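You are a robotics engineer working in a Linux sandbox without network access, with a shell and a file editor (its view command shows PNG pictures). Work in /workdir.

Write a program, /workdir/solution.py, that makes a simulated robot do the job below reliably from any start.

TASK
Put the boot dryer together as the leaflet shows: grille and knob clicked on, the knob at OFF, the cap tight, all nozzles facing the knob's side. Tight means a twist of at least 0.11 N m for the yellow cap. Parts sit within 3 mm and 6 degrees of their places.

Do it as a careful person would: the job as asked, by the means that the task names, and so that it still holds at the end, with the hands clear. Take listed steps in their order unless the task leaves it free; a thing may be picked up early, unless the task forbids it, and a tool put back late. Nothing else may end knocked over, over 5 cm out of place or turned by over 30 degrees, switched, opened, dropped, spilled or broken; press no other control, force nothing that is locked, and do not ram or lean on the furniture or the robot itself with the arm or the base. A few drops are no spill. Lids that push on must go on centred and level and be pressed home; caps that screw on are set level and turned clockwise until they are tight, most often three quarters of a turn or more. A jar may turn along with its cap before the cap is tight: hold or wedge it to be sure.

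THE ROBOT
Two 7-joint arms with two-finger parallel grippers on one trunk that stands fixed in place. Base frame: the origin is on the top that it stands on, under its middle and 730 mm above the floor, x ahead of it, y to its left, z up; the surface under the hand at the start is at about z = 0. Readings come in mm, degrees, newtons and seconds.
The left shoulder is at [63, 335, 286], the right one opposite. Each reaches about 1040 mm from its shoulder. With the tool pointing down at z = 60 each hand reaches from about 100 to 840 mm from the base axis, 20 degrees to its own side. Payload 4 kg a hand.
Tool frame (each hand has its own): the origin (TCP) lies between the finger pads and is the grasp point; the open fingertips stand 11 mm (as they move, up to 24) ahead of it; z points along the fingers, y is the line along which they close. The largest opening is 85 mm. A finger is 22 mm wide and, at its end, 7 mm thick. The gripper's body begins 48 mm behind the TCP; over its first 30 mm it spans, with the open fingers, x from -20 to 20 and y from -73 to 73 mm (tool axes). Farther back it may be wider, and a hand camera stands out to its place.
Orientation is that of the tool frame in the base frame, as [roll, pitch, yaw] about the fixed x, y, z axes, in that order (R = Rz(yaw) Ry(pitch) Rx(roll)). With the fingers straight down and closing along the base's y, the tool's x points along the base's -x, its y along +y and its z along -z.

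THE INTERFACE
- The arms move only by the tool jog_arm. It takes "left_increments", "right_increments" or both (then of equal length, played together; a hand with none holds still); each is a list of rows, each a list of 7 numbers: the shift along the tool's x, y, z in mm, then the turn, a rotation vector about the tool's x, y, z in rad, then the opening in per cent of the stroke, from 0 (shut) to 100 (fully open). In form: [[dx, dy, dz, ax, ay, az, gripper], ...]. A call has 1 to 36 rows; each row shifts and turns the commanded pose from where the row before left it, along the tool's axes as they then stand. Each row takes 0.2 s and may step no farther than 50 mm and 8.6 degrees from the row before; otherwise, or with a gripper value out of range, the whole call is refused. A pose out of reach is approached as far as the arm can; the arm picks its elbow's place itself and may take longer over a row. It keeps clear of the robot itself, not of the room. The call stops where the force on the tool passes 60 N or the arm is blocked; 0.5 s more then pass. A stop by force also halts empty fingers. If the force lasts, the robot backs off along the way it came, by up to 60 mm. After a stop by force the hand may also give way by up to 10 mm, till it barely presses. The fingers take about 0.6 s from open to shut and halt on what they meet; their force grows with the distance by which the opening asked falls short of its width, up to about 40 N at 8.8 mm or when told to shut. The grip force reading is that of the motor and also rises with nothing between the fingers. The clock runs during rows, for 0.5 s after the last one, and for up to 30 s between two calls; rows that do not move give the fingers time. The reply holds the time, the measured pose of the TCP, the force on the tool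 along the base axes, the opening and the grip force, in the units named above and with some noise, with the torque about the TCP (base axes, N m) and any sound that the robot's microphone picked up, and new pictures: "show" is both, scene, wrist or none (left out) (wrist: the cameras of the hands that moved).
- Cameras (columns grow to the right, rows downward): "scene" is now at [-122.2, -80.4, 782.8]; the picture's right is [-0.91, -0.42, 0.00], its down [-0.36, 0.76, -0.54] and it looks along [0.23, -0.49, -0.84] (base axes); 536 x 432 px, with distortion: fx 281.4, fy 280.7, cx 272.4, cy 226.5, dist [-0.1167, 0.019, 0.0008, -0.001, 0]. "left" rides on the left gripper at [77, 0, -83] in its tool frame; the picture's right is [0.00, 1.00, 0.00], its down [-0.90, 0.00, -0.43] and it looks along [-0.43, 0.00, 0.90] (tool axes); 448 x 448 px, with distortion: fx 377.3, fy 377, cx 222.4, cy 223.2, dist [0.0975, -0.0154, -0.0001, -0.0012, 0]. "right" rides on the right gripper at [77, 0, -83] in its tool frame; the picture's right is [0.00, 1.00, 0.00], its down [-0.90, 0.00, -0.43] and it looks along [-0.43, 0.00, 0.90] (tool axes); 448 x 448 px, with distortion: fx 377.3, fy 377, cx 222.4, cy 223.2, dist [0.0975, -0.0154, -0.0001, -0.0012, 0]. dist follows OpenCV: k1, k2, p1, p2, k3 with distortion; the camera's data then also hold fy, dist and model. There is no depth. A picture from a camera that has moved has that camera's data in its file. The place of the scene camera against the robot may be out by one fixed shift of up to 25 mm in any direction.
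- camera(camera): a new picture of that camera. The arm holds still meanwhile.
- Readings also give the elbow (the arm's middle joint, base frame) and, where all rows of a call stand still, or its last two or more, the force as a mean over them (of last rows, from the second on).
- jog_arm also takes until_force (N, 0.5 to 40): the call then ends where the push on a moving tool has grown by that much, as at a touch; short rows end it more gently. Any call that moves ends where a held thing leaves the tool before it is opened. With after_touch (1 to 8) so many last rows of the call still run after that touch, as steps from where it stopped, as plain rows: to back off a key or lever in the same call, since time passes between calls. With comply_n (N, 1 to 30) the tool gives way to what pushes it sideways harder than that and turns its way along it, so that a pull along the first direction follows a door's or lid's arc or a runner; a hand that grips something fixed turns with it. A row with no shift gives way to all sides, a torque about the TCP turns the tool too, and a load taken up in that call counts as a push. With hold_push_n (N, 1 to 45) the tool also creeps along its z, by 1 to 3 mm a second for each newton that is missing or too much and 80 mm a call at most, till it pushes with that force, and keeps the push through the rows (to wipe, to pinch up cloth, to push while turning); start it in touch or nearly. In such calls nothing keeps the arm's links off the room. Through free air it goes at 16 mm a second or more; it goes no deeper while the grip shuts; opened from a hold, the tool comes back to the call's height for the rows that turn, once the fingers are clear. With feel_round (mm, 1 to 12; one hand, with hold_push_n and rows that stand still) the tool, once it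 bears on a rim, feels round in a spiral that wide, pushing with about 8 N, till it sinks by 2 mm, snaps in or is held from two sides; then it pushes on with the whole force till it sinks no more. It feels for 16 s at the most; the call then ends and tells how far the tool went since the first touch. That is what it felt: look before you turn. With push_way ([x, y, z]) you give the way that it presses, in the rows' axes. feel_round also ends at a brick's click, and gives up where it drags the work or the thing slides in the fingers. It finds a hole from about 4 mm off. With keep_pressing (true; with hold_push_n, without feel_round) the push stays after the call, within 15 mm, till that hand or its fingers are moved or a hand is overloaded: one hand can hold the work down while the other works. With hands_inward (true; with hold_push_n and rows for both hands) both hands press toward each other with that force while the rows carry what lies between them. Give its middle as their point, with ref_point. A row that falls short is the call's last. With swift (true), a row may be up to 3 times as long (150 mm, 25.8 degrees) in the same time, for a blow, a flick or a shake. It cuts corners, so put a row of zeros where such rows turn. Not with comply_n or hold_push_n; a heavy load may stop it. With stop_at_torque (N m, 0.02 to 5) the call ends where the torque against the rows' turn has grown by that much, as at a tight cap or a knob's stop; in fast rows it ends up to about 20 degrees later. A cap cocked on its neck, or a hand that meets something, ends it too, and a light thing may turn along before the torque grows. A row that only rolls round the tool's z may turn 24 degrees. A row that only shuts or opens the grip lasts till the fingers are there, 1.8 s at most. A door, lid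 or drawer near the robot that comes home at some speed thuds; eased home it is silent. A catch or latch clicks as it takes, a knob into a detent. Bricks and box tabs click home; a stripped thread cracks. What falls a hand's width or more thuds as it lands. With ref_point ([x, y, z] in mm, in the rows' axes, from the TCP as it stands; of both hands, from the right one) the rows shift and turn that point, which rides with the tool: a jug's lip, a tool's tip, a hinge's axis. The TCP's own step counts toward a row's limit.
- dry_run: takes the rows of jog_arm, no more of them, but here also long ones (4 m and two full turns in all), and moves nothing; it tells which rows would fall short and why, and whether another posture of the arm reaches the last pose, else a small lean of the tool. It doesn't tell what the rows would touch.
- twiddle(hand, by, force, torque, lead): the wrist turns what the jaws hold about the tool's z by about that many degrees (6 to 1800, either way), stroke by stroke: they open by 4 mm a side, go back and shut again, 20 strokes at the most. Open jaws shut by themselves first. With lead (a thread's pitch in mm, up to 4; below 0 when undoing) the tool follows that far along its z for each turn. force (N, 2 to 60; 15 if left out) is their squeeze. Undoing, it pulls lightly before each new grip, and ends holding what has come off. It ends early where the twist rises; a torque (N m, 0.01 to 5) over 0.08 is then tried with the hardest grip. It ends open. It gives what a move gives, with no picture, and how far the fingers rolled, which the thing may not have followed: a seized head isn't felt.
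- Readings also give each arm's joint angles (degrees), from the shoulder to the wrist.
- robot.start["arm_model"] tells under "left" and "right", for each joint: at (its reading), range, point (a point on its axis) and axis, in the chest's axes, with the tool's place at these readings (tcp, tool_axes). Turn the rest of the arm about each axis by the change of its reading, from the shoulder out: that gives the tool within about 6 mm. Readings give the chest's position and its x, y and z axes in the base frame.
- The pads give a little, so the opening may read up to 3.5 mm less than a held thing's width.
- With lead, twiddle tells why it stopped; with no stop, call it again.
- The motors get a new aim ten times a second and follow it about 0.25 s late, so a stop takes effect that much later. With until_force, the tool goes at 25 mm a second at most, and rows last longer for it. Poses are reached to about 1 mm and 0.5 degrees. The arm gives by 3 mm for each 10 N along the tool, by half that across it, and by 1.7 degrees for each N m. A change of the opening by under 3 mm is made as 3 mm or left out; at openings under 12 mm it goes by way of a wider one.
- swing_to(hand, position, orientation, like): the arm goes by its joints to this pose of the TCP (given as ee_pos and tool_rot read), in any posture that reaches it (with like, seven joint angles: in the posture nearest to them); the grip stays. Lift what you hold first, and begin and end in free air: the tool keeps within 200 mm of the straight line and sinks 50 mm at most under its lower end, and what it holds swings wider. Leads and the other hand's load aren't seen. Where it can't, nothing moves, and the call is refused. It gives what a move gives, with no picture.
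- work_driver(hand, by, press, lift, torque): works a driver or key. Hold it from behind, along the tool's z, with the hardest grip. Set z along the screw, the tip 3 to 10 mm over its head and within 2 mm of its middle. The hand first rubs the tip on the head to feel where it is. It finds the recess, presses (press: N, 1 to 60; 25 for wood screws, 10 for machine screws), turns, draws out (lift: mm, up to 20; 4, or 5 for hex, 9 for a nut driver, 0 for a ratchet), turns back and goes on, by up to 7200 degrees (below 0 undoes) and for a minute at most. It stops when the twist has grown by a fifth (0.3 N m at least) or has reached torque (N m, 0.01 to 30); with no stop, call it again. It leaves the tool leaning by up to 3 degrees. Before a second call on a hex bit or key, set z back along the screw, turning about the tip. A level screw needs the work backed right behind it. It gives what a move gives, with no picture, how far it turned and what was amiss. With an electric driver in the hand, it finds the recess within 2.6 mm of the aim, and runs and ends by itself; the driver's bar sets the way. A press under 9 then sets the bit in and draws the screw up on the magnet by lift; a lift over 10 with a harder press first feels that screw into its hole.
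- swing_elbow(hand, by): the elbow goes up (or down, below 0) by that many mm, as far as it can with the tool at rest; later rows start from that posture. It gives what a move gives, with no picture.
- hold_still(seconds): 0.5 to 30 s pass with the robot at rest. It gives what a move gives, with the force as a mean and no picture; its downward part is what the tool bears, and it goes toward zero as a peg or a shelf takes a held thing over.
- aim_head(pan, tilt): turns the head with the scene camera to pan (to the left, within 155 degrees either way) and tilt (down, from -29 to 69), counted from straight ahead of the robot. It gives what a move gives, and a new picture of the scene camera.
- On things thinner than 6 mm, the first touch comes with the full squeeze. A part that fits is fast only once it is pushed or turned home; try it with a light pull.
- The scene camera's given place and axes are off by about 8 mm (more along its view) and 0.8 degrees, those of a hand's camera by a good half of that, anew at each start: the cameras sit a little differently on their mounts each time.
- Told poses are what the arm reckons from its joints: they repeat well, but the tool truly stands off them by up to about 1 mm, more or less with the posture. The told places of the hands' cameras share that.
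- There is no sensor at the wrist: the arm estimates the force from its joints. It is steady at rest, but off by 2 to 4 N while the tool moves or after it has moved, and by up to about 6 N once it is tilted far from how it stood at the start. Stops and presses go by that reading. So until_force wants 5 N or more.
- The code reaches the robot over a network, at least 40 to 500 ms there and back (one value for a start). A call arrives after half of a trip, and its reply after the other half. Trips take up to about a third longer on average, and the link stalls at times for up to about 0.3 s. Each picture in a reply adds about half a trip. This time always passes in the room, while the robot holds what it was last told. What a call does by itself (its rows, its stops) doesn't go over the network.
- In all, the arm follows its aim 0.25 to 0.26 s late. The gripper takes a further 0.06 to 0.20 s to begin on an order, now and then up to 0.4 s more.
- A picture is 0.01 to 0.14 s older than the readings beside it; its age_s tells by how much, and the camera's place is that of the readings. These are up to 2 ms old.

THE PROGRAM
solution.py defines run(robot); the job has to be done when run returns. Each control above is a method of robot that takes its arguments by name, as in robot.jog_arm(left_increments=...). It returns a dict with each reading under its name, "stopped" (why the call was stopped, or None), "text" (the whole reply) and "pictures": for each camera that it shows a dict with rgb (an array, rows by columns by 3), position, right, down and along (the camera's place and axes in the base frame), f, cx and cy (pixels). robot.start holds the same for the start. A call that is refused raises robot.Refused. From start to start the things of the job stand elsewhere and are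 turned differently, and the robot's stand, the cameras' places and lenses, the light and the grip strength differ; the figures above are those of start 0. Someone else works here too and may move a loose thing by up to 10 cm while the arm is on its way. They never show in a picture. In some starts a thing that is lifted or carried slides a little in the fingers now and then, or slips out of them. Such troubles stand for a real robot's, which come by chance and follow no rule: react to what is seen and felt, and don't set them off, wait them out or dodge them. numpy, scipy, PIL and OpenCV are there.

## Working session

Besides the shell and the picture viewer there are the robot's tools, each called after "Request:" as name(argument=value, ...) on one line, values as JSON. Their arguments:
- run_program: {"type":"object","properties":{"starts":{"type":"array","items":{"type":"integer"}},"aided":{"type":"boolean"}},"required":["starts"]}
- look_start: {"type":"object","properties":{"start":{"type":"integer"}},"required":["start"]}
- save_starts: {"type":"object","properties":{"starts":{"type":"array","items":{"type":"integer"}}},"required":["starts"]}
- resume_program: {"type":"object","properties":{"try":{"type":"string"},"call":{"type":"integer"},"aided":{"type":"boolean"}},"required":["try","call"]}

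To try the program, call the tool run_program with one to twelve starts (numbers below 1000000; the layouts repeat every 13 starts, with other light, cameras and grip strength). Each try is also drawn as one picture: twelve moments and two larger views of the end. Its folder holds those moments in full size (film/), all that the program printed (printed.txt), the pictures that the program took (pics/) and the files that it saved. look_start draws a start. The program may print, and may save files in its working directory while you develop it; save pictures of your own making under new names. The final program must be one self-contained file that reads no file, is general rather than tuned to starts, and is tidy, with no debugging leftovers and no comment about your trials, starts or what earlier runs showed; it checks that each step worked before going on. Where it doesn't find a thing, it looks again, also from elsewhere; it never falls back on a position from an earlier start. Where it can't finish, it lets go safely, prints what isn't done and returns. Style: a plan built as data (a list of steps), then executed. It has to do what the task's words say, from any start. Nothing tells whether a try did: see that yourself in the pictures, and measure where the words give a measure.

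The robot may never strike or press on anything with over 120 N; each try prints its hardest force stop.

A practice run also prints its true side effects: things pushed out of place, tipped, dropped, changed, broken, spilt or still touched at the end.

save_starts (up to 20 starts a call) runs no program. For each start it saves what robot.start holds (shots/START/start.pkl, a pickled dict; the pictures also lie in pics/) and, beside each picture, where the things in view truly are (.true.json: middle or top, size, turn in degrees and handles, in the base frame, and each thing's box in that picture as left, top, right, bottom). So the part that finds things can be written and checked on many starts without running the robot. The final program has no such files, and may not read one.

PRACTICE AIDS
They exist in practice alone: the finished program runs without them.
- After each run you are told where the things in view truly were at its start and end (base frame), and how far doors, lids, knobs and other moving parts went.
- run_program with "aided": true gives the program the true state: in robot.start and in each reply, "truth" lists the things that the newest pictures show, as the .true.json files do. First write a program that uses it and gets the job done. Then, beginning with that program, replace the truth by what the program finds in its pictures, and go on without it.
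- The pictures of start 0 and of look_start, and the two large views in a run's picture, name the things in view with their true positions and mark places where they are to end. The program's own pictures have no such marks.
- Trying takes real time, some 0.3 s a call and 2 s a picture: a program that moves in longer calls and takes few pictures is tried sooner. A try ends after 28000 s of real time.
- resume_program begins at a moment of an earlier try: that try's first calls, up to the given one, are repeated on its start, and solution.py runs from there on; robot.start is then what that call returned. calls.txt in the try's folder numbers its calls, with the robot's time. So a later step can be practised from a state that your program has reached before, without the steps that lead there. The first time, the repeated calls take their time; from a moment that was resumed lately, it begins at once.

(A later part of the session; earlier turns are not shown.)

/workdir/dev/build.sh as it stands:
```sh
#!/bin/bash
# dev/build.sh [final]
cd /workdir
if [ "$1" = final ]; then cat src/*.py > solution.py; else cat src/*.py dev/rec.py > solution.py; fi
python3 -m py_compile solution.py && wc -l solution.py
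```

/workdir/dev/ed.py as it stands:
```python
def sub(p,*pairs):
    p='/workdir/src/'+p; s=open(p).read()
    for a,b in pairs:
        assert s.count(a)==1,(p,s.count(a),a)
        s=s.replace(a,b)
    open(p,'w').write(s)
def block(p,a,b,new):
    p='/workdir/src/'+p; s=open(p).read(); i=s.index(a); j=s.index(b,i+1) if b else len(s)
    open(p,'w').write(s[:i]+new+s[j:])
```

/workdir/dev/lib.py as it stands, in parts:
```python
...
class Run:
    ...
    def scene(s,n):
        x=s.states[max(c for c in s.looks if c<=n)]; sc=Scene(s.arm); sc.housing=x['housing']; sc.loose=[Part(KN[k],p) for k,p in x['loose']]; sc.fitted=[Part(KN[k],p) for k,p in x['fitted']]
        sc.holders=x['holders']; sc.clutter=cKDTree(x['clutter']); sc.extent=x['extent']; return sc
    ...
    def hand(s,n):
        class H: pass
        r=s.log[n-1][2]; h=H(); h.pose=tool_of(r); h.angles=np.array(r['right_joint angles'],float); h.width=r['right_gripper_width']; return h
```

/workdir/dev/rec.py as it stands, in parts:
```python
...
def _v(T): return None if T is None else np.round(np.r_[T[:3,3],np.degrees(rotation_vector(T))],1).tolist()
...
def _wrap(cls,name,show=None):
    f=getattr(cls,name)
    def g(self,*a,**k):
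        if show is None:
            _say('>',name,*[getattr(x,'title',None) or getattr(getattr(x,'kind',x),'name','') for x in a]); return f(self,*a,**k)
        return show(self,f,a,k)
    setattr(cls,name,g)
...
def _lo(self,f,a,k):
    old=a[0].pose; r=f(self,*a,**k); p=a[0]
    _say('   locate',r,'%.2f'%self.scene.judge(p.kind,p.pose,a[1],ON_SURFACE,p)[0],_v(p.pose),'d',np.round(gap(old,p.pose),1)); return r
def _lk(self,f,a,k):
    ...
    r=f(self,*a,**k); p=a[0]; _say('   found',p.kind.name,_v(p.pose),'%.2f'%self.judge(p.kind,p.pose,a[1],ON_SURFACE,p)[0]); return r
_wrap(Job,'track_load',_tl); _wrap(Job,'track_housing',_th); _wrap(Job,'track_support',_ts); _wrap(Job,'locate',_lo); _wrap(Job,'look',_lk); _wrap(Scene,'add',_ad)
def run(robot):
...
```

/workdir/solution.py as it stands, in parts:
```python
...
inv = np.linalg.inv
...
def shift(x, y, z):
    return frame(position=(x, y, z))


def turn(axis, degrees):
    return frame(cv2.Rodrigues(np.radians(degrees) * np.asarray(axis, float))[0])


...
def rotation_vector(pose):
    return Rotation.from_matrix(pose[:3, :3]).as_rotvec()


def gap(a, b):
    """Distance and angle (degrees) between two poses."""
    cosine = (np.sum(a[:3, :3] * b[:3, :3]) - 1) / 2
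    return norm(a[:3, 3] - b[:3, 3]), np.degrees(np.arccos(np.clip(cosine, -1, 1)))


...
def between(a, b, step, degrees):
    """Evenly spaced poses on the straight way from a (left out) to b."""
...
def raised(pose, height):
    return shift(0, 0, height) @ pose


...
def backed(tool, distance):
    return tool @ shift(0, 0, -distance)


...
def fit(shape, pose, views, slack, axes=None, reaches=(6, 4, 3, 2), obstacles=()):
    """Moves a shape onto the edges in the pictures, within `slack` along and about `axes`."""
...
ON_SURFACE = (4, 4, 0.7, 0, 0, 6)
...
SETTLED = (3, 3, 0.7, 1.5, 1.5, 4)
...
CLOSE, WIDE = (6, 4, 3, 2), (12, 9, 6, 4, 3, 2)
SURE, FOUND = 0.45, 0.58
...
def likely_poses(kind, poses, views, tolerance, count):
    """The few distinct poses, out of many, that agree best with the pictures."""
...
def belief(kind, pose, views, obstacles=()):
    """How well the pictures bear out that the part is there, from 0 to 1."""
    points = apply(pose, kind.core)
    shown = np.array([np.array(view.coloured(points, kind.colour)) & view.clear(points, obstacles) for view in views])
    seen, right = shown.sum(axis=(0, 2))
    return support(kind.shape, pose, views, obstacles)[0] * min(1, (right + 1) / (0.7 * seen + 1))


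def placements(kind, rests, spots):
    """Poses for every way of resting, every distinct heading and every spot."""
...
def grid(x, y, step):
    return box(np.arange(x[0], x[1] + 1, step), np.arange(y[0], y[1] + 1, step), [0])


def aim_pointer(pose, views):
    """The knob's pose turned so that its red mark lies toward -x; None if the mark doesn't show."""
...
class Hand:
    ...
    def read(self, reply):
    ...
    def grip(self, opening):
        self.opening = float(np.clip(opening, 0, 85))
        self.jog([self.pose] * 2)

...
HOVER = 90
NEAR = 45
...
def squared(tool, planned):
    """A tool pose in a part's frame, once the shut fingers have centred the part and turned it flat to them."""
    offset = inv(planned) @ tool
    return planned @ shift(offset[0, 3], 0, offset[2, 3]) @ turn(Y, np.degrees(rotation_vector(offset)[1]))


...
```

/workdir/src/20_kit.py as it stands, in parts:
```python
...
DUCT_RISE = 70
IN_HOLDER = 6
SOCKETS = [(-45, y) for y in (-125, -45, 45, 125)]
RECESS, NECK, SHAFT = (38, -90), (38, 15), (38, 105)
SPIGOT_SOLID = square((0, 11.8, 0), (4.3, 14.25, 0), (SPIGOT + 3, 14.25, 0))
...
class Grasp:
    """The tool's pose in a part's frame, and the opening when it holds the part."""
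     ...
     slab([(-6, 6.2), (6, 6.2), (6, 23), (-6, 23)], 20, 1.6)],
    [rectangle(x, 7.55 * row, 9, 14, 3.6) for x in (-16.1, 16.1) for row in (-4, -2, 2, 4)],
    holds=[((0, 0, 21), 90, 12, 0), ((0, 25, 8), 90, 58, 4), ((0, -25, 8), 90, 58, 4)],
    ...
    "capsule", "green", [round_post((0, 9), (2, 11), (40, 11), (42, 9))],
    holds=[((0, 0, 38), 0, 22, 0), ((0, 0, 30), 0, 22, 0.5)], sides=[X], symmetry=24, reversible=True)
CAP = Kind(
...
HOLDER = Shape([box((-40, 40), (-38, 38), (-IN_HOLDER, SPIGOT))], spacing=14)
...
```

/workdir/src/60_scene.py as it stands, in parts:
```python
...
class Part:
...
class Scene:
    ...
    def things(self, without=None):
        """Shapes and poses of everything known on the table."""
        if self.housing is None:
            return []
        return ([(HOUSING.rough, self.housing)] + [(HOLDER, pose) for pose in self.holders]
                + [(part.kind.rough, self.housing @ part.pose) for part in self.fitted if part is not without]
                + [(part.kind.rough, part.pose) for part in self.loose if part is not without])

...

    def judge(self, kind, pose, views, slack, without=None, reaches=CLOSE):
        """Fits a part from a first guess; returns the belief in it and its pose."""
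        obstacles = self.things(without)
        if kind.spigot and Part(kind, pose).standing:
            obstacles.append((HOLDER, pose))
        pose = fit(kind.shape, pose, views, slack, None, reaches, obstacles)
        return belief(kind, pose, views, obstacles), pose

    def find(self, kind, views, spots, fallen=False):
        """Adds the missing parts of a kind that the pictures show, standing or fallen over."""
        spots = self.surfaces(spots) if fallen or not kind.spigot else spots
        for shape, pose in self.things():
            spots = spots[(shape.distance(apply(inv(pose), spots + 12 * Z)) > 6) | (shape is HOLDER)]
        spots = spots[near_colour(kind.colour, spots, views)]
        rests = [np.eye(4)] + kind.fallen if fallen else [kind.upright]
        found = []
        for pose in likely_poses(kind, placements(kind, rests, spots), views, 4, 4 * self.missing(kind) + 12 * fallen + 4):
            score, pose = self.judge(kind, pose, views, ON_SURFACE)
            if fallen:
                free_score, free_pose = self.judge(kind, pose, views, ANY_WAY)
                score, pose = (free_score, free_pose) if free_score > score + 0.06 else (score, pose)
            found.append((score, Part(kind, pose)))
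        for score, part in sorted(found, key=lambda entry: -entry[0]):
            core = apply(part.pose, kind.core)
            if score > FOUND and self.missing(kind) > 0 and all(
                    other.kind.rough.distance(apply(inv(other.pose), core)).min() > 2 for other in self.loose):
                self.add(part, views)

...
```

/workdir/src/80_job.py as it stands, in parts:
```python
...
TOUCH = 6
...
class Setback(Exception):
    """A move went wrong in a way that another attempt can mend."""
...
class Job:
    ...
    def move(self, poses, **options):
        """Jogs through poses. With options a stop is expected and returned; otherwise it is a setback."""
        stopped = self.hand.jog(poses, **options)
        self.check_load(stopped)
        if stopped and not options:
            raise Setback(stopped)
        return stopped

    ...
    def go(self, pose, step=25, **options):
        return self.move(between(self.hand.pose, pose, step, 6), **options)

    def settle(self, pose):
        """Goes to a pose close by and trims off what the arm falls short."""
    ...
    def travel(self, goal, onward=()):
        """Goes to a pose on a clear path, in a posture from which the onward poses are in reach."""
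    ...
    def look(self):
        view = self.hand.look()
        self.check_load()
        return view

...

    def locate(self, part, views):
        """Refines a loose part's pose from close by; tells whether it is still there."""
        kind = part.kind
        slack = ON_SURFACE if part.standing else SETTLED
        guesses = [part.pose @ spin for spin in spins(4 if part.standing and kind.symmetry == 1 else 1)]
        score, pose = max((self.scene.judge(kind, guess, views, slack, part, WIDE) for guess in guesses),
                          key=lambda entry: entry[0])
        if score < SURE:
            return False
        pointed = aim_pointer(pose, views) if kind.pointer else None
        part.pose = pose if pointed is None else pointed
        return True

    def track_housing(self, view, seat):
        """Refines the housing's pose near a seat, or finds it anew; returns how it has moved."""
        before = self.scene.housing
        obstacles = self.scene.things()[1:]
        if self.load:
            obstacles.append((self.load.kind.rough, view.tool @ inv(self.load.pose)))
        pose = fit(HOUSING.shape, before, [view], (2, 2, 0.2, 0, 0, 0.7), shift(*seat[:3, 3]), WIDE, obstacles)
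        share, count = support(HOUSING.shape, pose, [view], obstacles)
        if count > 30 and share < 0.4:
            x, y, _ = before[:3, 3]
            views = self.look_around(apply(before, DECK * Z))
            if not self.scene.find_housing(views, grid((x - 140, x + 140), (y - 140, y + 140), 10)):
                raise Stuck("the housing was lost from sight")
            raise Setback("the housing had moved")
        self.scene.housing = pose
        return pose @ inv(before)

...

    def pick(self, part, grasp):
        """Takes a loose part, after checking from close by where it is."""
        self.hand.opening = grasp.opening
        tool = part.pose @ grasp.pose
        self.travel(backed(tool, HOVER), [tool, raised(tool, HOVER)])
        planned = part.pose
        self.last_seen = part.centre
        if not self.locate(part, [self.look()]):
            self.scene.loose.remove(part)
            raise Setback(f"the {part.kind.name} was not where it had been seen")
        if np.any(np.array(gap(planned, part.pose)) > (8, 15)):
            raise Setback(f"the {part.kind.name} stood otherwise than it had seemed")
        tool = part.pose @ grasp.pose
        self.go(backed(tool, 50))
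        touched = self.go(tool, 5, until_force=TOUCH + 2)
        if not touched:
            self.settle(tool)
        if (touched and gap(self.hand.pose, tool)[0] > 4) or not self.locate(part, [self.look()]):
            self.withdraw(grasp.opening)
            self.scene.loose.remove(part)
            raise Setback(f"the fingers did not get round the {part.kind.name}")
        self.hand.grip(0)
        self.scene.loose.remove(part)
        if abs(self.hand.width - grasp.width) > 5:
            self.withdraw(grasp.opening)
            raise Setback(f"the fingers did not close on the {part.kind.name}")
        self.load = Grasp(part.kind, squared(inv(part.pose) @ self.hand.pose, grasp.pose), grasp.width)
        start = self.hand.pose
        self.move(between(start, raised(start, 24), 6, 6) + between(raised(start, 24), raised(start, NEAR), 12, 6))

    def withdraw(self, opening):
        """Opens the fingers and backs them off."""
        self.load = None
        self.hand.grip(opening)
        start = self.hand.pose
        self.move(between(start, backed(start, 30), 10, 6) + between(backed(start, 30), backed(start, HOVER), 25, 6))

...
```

```bash
cd /workdir; cp solution.py tmp/sol_018.py; tail -n +24 runs/018_start2/notes.txt | cut -c1-130 | sed 's/the force on the tool changed by as much as was asked/touch/' | head -150
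```

```text
#38 t=100 > pick filter filter
#40 t=113    locate True 0.94 [378.0, -870.0, -1.9, -0.0, -0.0, -5.8] d [1.3 0. ]
#43 t=118    locate True 0.85 [378.3, -870.0, -0.9, 0.0, -0.0, -5.8] d [1. 0.]
#45 t=122 > put  
#50 t=130    load filter 0.55->0.97 [0.3, -0.4, -0.1, 0.3, -0.1, 0.2]
#50 t=130    housing [-0.0, 0.5, -0.2, -0.0, 0.0, 0.0]
#54 t=136    load filter 0.95->0.97 [-0.0, 0.0, 0.1, 0.0, -0.0, 0.0]
#54 t=136    housing [0.2, 0.1, -0.2, -0.0, 0.0, 0.2]
#58 t=142 jog_arm z 86.6 row 9: touch 
#61 t=146 SEATED filter 0.69 [-0.  0.  0.] 0.0
#61 t=146 > carry_out set the grille over the filter
#61 t=146 > pick grille grille
#63 t=150    locate True 0.85 [377.9, -774.9, 0.1, -0.0, 0.0, 174.6] d [0.7 0.1]
#69 t=159    locate True 0.83 [378.3, -774.8, 0.3, 0.0, 0.0, 174.6] d [0.4 0. ]
#71 t=163 > put  
#76 t=170    load grille 0.56->0.83 [0.4, 0.0, 0.4, 0.2, 0.0, 0.0]
#76 t=170    housing [-0.1, 0.2, 0.3, -0.0, 0.0, -0.1]
#78 t=173    load grille 0.73->0.79 [-0.1, -0.1, -0.1, -0.1, 0.2, 0.0]
#78 t=173    housing [-0.1, -0.1, 0.1, -0.0, 0.0, -0.0]
#82 t=179 jog_arm z 95.2 row 7: touch 
#83 t=189 jog_arm z 93.9 row 3: it sank and bears again, or is held from two sides snap
#86 t=193 SEATED grille 0.95 [-0.2  0.  -1.5] 0.7
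#86 t=193 > carry_out click the grille on
#86 t=193 > carry_out put the capsule in the neck
#86 t=193 > pick capsule capsule
#86 t=193 > unwind 
#90 t=204    locate True 0.90 [422.0, -453.0, -0.1, -0.0, -0.0, -4.2] d [0.5 0. ]
#96 t=212    locate True 0.91 [421.9, -452.5, -0.8, -0.0, -0.0, 3.9] d [0.9 8. ]
#98 t=216 > put  
#101 t=221    load capsule 0.84->0.97 [-0.1, -0.1, -0.6, -0.3, -0.1, -0.0]
#101 t=221    housing [-0.5, -0.4, -0.3, 0.0, -0.0, -0.4]
#105 t=226    load capsule 0.86->0.97 [0.1, -0.1, 0.2, -0.6, -0.5, -0.0]
#105 t=226    housing [0.3, 0.1, 0.5, 0.0, 0.0, 0.1]
#107 t=233 jog_arm z 100.1 row 21: touch 
#110 t=237 SEATED capsule 0.81 [ 0.6 -0.6 -0.1] 0.4
#110 t=237 > carry_out set the cap on the neck
#110 t=237 > pick cap cap
#112 t=242    locate True 0.95 [332.8, -324.6, 0.7, -0.0, 0.0, 2.6] d [1.2 2.6]
#118 t=250    locate True 0.71 [332.5, -324.3, 0.2, 0.0, 0.0, 19.0] d [ 0.7 16.5]
#120 t=254 > put  
#125 t=263    load cap 0.69->0.88 [-0.0, 0.1, -0.4, -0.1, -0.2, -0.0]
#125 t=263    housing [-0.6, 0.2, -0.6, 0.0, -0.0, -0.0]
#129 t=268    load cap 0.85->0.90 [0.2, -0.4, 0.2, -0.3, -0.1, 0.0]
#129 t=268    housing [-0.1, -0.1, 0.1, 0.0, 0.0, 0.0]
#133 t=274 jog_arm z 104.3 row 6: touch 
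#134 t=282 jog_arm z 99.7 row 3: it sank and bears again, or is held from two sides 
#137 t=286 SEATED cap 0.96 [ 1.3 -1.5  0.7] 0.7
#137 t=286 > carry_out screw the cap tight
#137 t=286 > grip_in_place cap  
#139 t=289    housing [0.7, -0.7, 0.3, 0.0, 0.0, 0.0]
#146 t=358 twiddle z 96.6 the twist at the wrist rose to the torque asked for 
#149 t=362 SEATED cap 0.94 [-0.8 -0.4  0.5] 0.7
#149 t=362 > carry_out set the knob on the shaft
#149 t=362 > pick knob knob
#151 t=373    locate True 0.85 [365.3, -199.3, 0.1, -0.0, -0.0, 75.6] d [0.8 2.7]
#157 t=382    locate True 0.74 [366.2, -198.6, 0.6, -0.0, 0.0, 74.1] d [1.3 1.5]
#159 t=386 > put  
#164 t=394    load knob 0.56->0.80 [-0.8, 0.7, -1.0, 1.1, 1.7, -0.0]
#164 t=394    housing [-0.6, -0.1, -0.3, 0.0, -0.0, 0.1]
#168 t=400    load knob 0.88->0.90 [-0.1, -0.0, 0.0, 0.2, 0.3, -0.0]
#168 t=400    housing [-0.1, 0.5, 0.0, 0.0, -0.0, -0.1]
#172 t=406 jog_arm z 93.9 row 10: touch 
#173 t=417 jog_arm z 91.8 row 3: it sank and bears again, or is held from two sides snap
#176 t=422 SEATED knob 0.86 [1.7 0.3 0.1] 1.1
#176 t=422 > carry_out click the knob on
#176 t=422 > carry_out turn the knob to OFF
#177 t=423    housing [0.3, 0.7, -0.3, 0.0, -0.0, 0.0]
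#177 t=423 KNOB -0.4
#177 t=423 > carry_out plug a duct onto column 4
#177 t=423 > pick duct duct
#177 t=423 > unwind 
#181 t=433    locate True 0.95 [244.5, -801.2, 5.6, -0.0, 0.0, 16.8] d [0.8 0. ]
#187 t=442    locate True 0.92 [244.3, -801.0, 5.3, -0.0, 0.0, 17.0] d [0.4 0.1]
#189 t=446 > put  
#194 t=456    load duct 0.36->0.89 [-0.7, 0.1, -3.0, 0.1, -0.5, 0.0]
#194 t=456    housing [0.8, -0.2, 0.2, -0.0, 0.0, 0.0]
#198 t=462    load duct 0.72->0.93 [0.5, -0.2, -0.1, -0.1, -0.2, 0.1]
#198 t=462    housing [0.1, -0.1, 0.2, -0.0, -0.0, -0.0]
#202 t=469 jog_arm z 132.5 row 16: touch 
#205 t=474 SEATED duct 0.92 [ 0.3  0.1 -0.2] 0.4
#205 t=474 > carry_out plug a duct onto column 3
#205 t=474 > pick duct duct
#207 t=479    locate True 0.95 [167.6, -823.6, 5.0, -0.0, 0.0, 106.7] d [0.9 0. ]
#213 t=487    locate True 0.88 [167.8, -824.0, 5.4, -0.0, 0.0, 106.9] d [0.6 0.2]
#215 t=491 > put  
#220 t=500    load duct 0.66->0.86 [0.3, -0.3, -0.2, -0.2, 0.0, 0.0]
#220 t=500    housing [0.1, -0.2, -0.3, -0.0, 0.0, 0.0]
#224 t=505    load duct 0.83->0.86 [-0.1, -0.3, 0.3, 0.0, -0.0, 0.0]
#224 t=505    housing [0.0, 0.2, -0.0, 0.0, -0.0, -0.1]
#228 t=513 jog_arm z 128.4 row 15: touch 
#231 t=517 SEATED duct 0.92 [ 0.1 -1.2 -0.1] 0.5
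#231 t=517 > carry_out plug a duct onto column 2
#231 t=517 > pick duct duct
#233 t=522    locate True 0.92 [265.1, -869.4, 4.6, -0.0, -0.0, 16.9] d [1.1 0.4]
#239 t=530    locate True 0.92 [265.3, -869.6, 5.2, -0.0, -0.0, 16.9] d [0.6 0. ]
#241 t=534 > put  
#246 t=542    load duct 0.53->0.86 [0.5, -0.3, 0.6, -0.2, -0.1, 0.1]
#246 t=542    housing [-0.3, 0.1, 0.1, 0.0, 0.0, 0.1]
#250 t=548    load duct 0.72->0.84 [0.1, -0.0, -0.3, 0.0, -0.1, 0.1]
#250 t=548    housing [0.2, 0.1, -0.0, 0.0, -0.0, -0.1]
#254 t=555 jog_arm z 128.9 row 15: touch 
#257 t=560 SEATED duct 0.96 [ 0.  -0.9 -0.2] 0.5
#257 t=560 > carry_out plug a duct onto column 1
#257 t=560 > pick duct duct
#259 t=564    locate True 0.93 [188.3, -892.6, 4.7, -0.0, -0.0, 16.8] d [1.3 0. ]
#265 t=572    locate True 0.89 [188.6, -892.6, 5.1, -0.0, 0.0, 16.7] d [0.5 0.1]
#267 t=576 > put  
#272 t=584    load duct 0.80->0.85 [0.2, -0.2, 0.2, -0.1, -0.0, 0.1]
#272 t=584    housing [-0.3, 0.6, -0.3, -0.0, 0.0, -0.0]
#276 t=589    load duct 0.69->0.89 [0.3, 0.1, 0.3, 0.0, -0.1, 0.0]
#276 t=589    housing [0.3, 0.2, -0.1, 0.0, 0.0, 0.1]
#280 t=597 jog_arm z 128.8 row 16: touch 
#283 t=602 SEATED duct 0.92 [-0.  -1.3 -0.1] 0.5
#283 t=602 > carry_out plug a shoe nozzle onto column 2
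#283 t=602 > pick shoe nozzle shoe nozzle
#283 t=602 > unwind 
#287 t=611    locate True 0.92 [193.6, -291.1, 4.4, 0.0, -0.0, 7.7] d [1.2 0.2]
#293 t=620    locate True 0.89 [194.7, -290.8, 4.7, 0.0, -0.0, 7.5] d [1.2 0.3]
#295 t=624 > put  
#300 t=634    load shoe nozzle 0.47->0.77 [0.6, 0.1, -3.4, 0.1, -1.2, 0.1]
#300 t=634    housing [-0.4, -0.9, 0.0, 0.0, 0.0, 0.1]
#300 t=634    support [0.1, 0.1, -0.0, -0.0, -0.0, -0.3]
#304 t=639    load shoe nozzle 0.63->0.80 [-0.2, -0.3, -0.4, 0.0, -0.2, 0.1]
#304 t=639    housing [0.2, -0.3, 0.0, 0.0, -0.0, -0.1]
#304 t=639    support [-0.3, 0.1, -0.0, -0.0, -0.0, -0.4]
#307 t=646 jog_arm z 204.2 row 15: touch 
#310 t=650 SEATED shoe nozzle 0.94 [-1.7  0.  -0.3] 0.8
#310 t=650 > carry_out plug a shoe nozzle onto column 3
#310 t=650 > pick shoe nozzle shoe nozzle
#312 t=656    locate True 0.73 [178.6, -156.4, 5.9, -0.0, -0.0, 7.2] d [1.4 1.1]
#318 t=665    locate True 0.85 [177.2, -156.2, 4.9, -0.0, -0.0, 7.4] d [1.7 0.3]
#320 t=669 > put  
#325 t=679    load shoe nozzle 0.83->0.90 [-0.6, -0.2, -0.4, -0.1, -0.2, 0.0]
#325 t=679    housing [-0.1, 0.3, 0.0, 0.0, 0.0, -0.0]
#325 t=679    support [0.2, -0.3, 0.0, 0.0, 0.0, -0.0]
#329 t=684    load shoe nozzle 0.87->0.89 [0.4, -0.2, -0.1, -0.0, -0.2, 0.0]
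#329 t=684    housing [0.0, -0.0, -0.0, 0.0, 0.0, 0.0]
#329 t=684    support [-0.1, -0.1, 0.0, -0.0, -0.0, -0.1]
#333 t=692 jog_arm z 201.0 row 15: touch 
#336 t=697 SEATED shoe nozzle 0.94 [-0.4 -0.1 -0.6] 0.2
#336 t=697 > carry_out plug a duct onto column 4
#336 t=697 > pick duct duct
#338 t=702    locate True 0.96 [285.5, -938.5, 5.4, -0.0, -0.0, 16.9] d [0.4 0.5]
#344 t=711    locate True 0.88 [285.3, -938.5, 5.3, -0.0, -0.0, 16.8] d [0.2 0.1]
#346 t=714 > put  
#351 t=726    load duct 0.69->0.85 [0.5, 0.3, -0.1, 0.1, -0.5, 0.1]
#351 t=726    housing [0.1, 0.1, -0.0, 0.0, -0.0, -0.0]
#351 t=726    support [0.1, 0.2, -0.0, 0.0, 0.0, 0.3]
#355 t=731    load duct 0.65->0.86 [0.2, -0.2, -0.1, -0.0, 0.1, 0.0]
#355 t=731    housing [0.1, -0.1, -0.0, 0.0, 0.0, 0.0]
```

View /workdir/runs/018_start2/film.png

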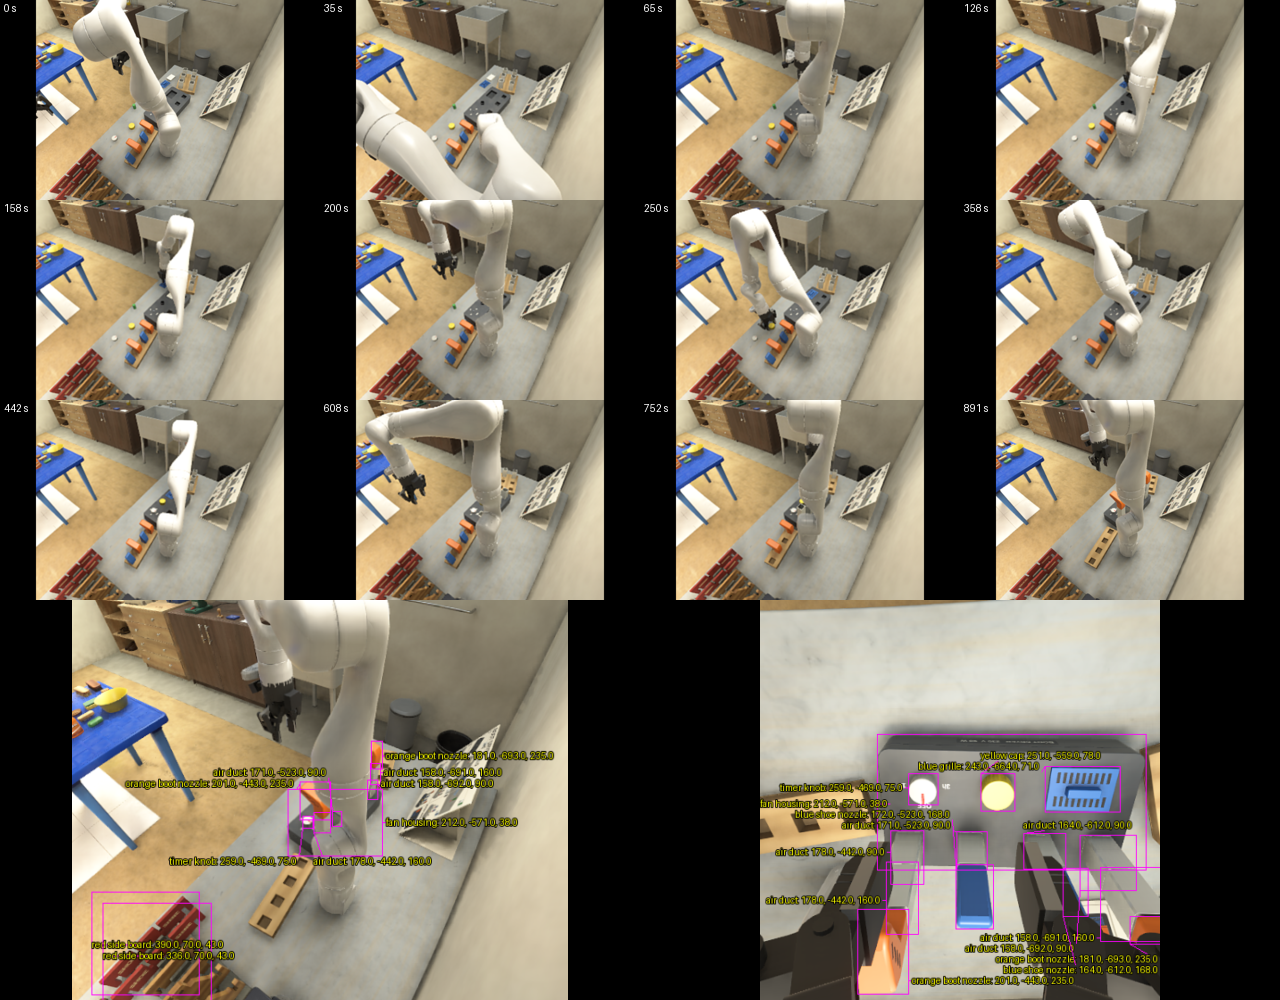

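```bash
cd /workdir && python3 - <<'E'
exec(open('/workdir/dev/ed.py').read())
sub('20_kit.py',('for row in (-4, -2, 2, 4)]','for row in (-4, 4)]'))
block('60_scene.py','    def judge(','    def find(','''    def judge(self, kind, guess, views, slack, without=None, reaches=CLOSE):
        """Fits a part from a first guess; returns the belief in it and its pose."""
        obstacles = self.things(without)
        if kind.spigot and Part(kind, guess).standing:
            obstacles.append((HOLDER, guess))
        pose = fit(kind.shape, guess, views, slack, None, reaches, obstacles)
        if kind.symmetry == ROUND:
            pose = pose @ turn(Z, -np.degrees(rotation_vector(inv(guess) @ pose)[2]))
        return belief(kind, pose, views, obstacles), pose

    def locate(self, part, views):
        """Refines a loose part's pose from close by; tells whether it is still there."""
        kind, slack = part.kind, ON_SURFACE if part.standing else SETTLED
        score, pose = self.judge(kind, part.pose, views, slack, part, WIDE)
        if score < 0.78:
            spot = part.centre * (1, 1, 0)
            nearby = placements(kind, [shift(*-spot) @ part.pose], spot + grid((-24, 24), (-24, 24), 3))
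            for guess in likely_poses(kind, nearby, views, 2.5, 16):
                other_score, other = self.judge(kind, guess, views, slack, part)
                if other_score - 0.08 > score:
                    score, pose = other_score - 0.08, other
        if score < SURE:
            return False
        pointed = aim_pointer(pose, views) if kind.pointer else None
        if pointed is None:
            pose = min((pose @ spin for spin in kind.alike), key=lambda pose: gap(pose, part.pose)[1])
        part.pose = pose if pointed is None else pointed
        return True

''')
sub('20_kit.py',('IN_HOLDER = 6\n','IN_HOLDER = 6\nROUND = 24\n'))
p='/workdir/src/20_kit.py'; s=open(p).read().replace('symmetry=24','symmetry=ROUND'); open(p,'w').write(s)
block('80_job.py','    def locate(','    def track_housing','')
block('80_job.py','    def pick(','    def withdraw','''    def confirm(self, part, distance, degrees):
        """Looks at a loose part; a setback unless it is about where it was thought to be."""
        before, self.last_seen = part.pose, part.centre
        if not self.scene.locate(part, [self.look()]):
            self.scene.loose.remove(part)
            raise Setback(f"the {part.kind.name} was not where it had been seen")
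        if np.any(np.array(gap(before, part.pose)) > (distance, degrees)):
            raise Setback(f"the {part.kind.name} had shifted")

    def pick(self, part, grasp):
        """Takes a loose part, after checking from close by where it is."""
        self.hand.opening = grasp.opening
        tool = part.pose @ grasp.pose
        self.travel(backed(tool, HOVER), [tool, raised(tool, HOVER)])
        self.confirm(part, 8, 12)
        tool = part.pose @ grasp.pose
        try:
            self.go(backed(tool, 50))
            if not self.go(tool, 5, until_force=TOUCH + 2):
                self.settle(tool)
            self.confirm(part, 4, 8)
            self.scene.loose.remove(part)
            if gap(self.hand.pose, tool)[0] > 4:
                raise Setback(f"the fingers did not get round the {part.kind.name}")
            self.hand.grip(0)
            if abs(self.hand.width - grasp.width) > 5:
                raise Setback(f"the fingers did not close on the {part.kind.name}")
        except Setback:
            self.withdraw(grasp.opening)
            raise
        self.load = Grasp(part.kind, squared(inv(part.pose) @ self.hand.pose, grasp.pose), grasp.width)
        start = self.hand.pose
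        self.move(between(start, raised(start, 24), 6, 6) + between(raised(start, 24), raised(start, NEAR), 12, 6))

''')
p='/workdir/dev/rec.py'; s=open(p).read()
s=s.replace("self.scene.judge(p.kind,p.pose,a[1],ON_SURFACE,p)[0],_v(p.pose),'d'","self.judge(p.kind,p.pose,a[1],ON_SURFACE,p)[0],_v(p.pose),'d'").replace("_wrap(Job,'locate',_lo)","_wrap(Scene,'locate',_lo)")
open(p,'w').write(s)
E
dev/build.sh; python3 -m pyflakes solution.py 2>&1 | head
```

```text
1732 solution.py
python3.13: No module named pyflakes
```

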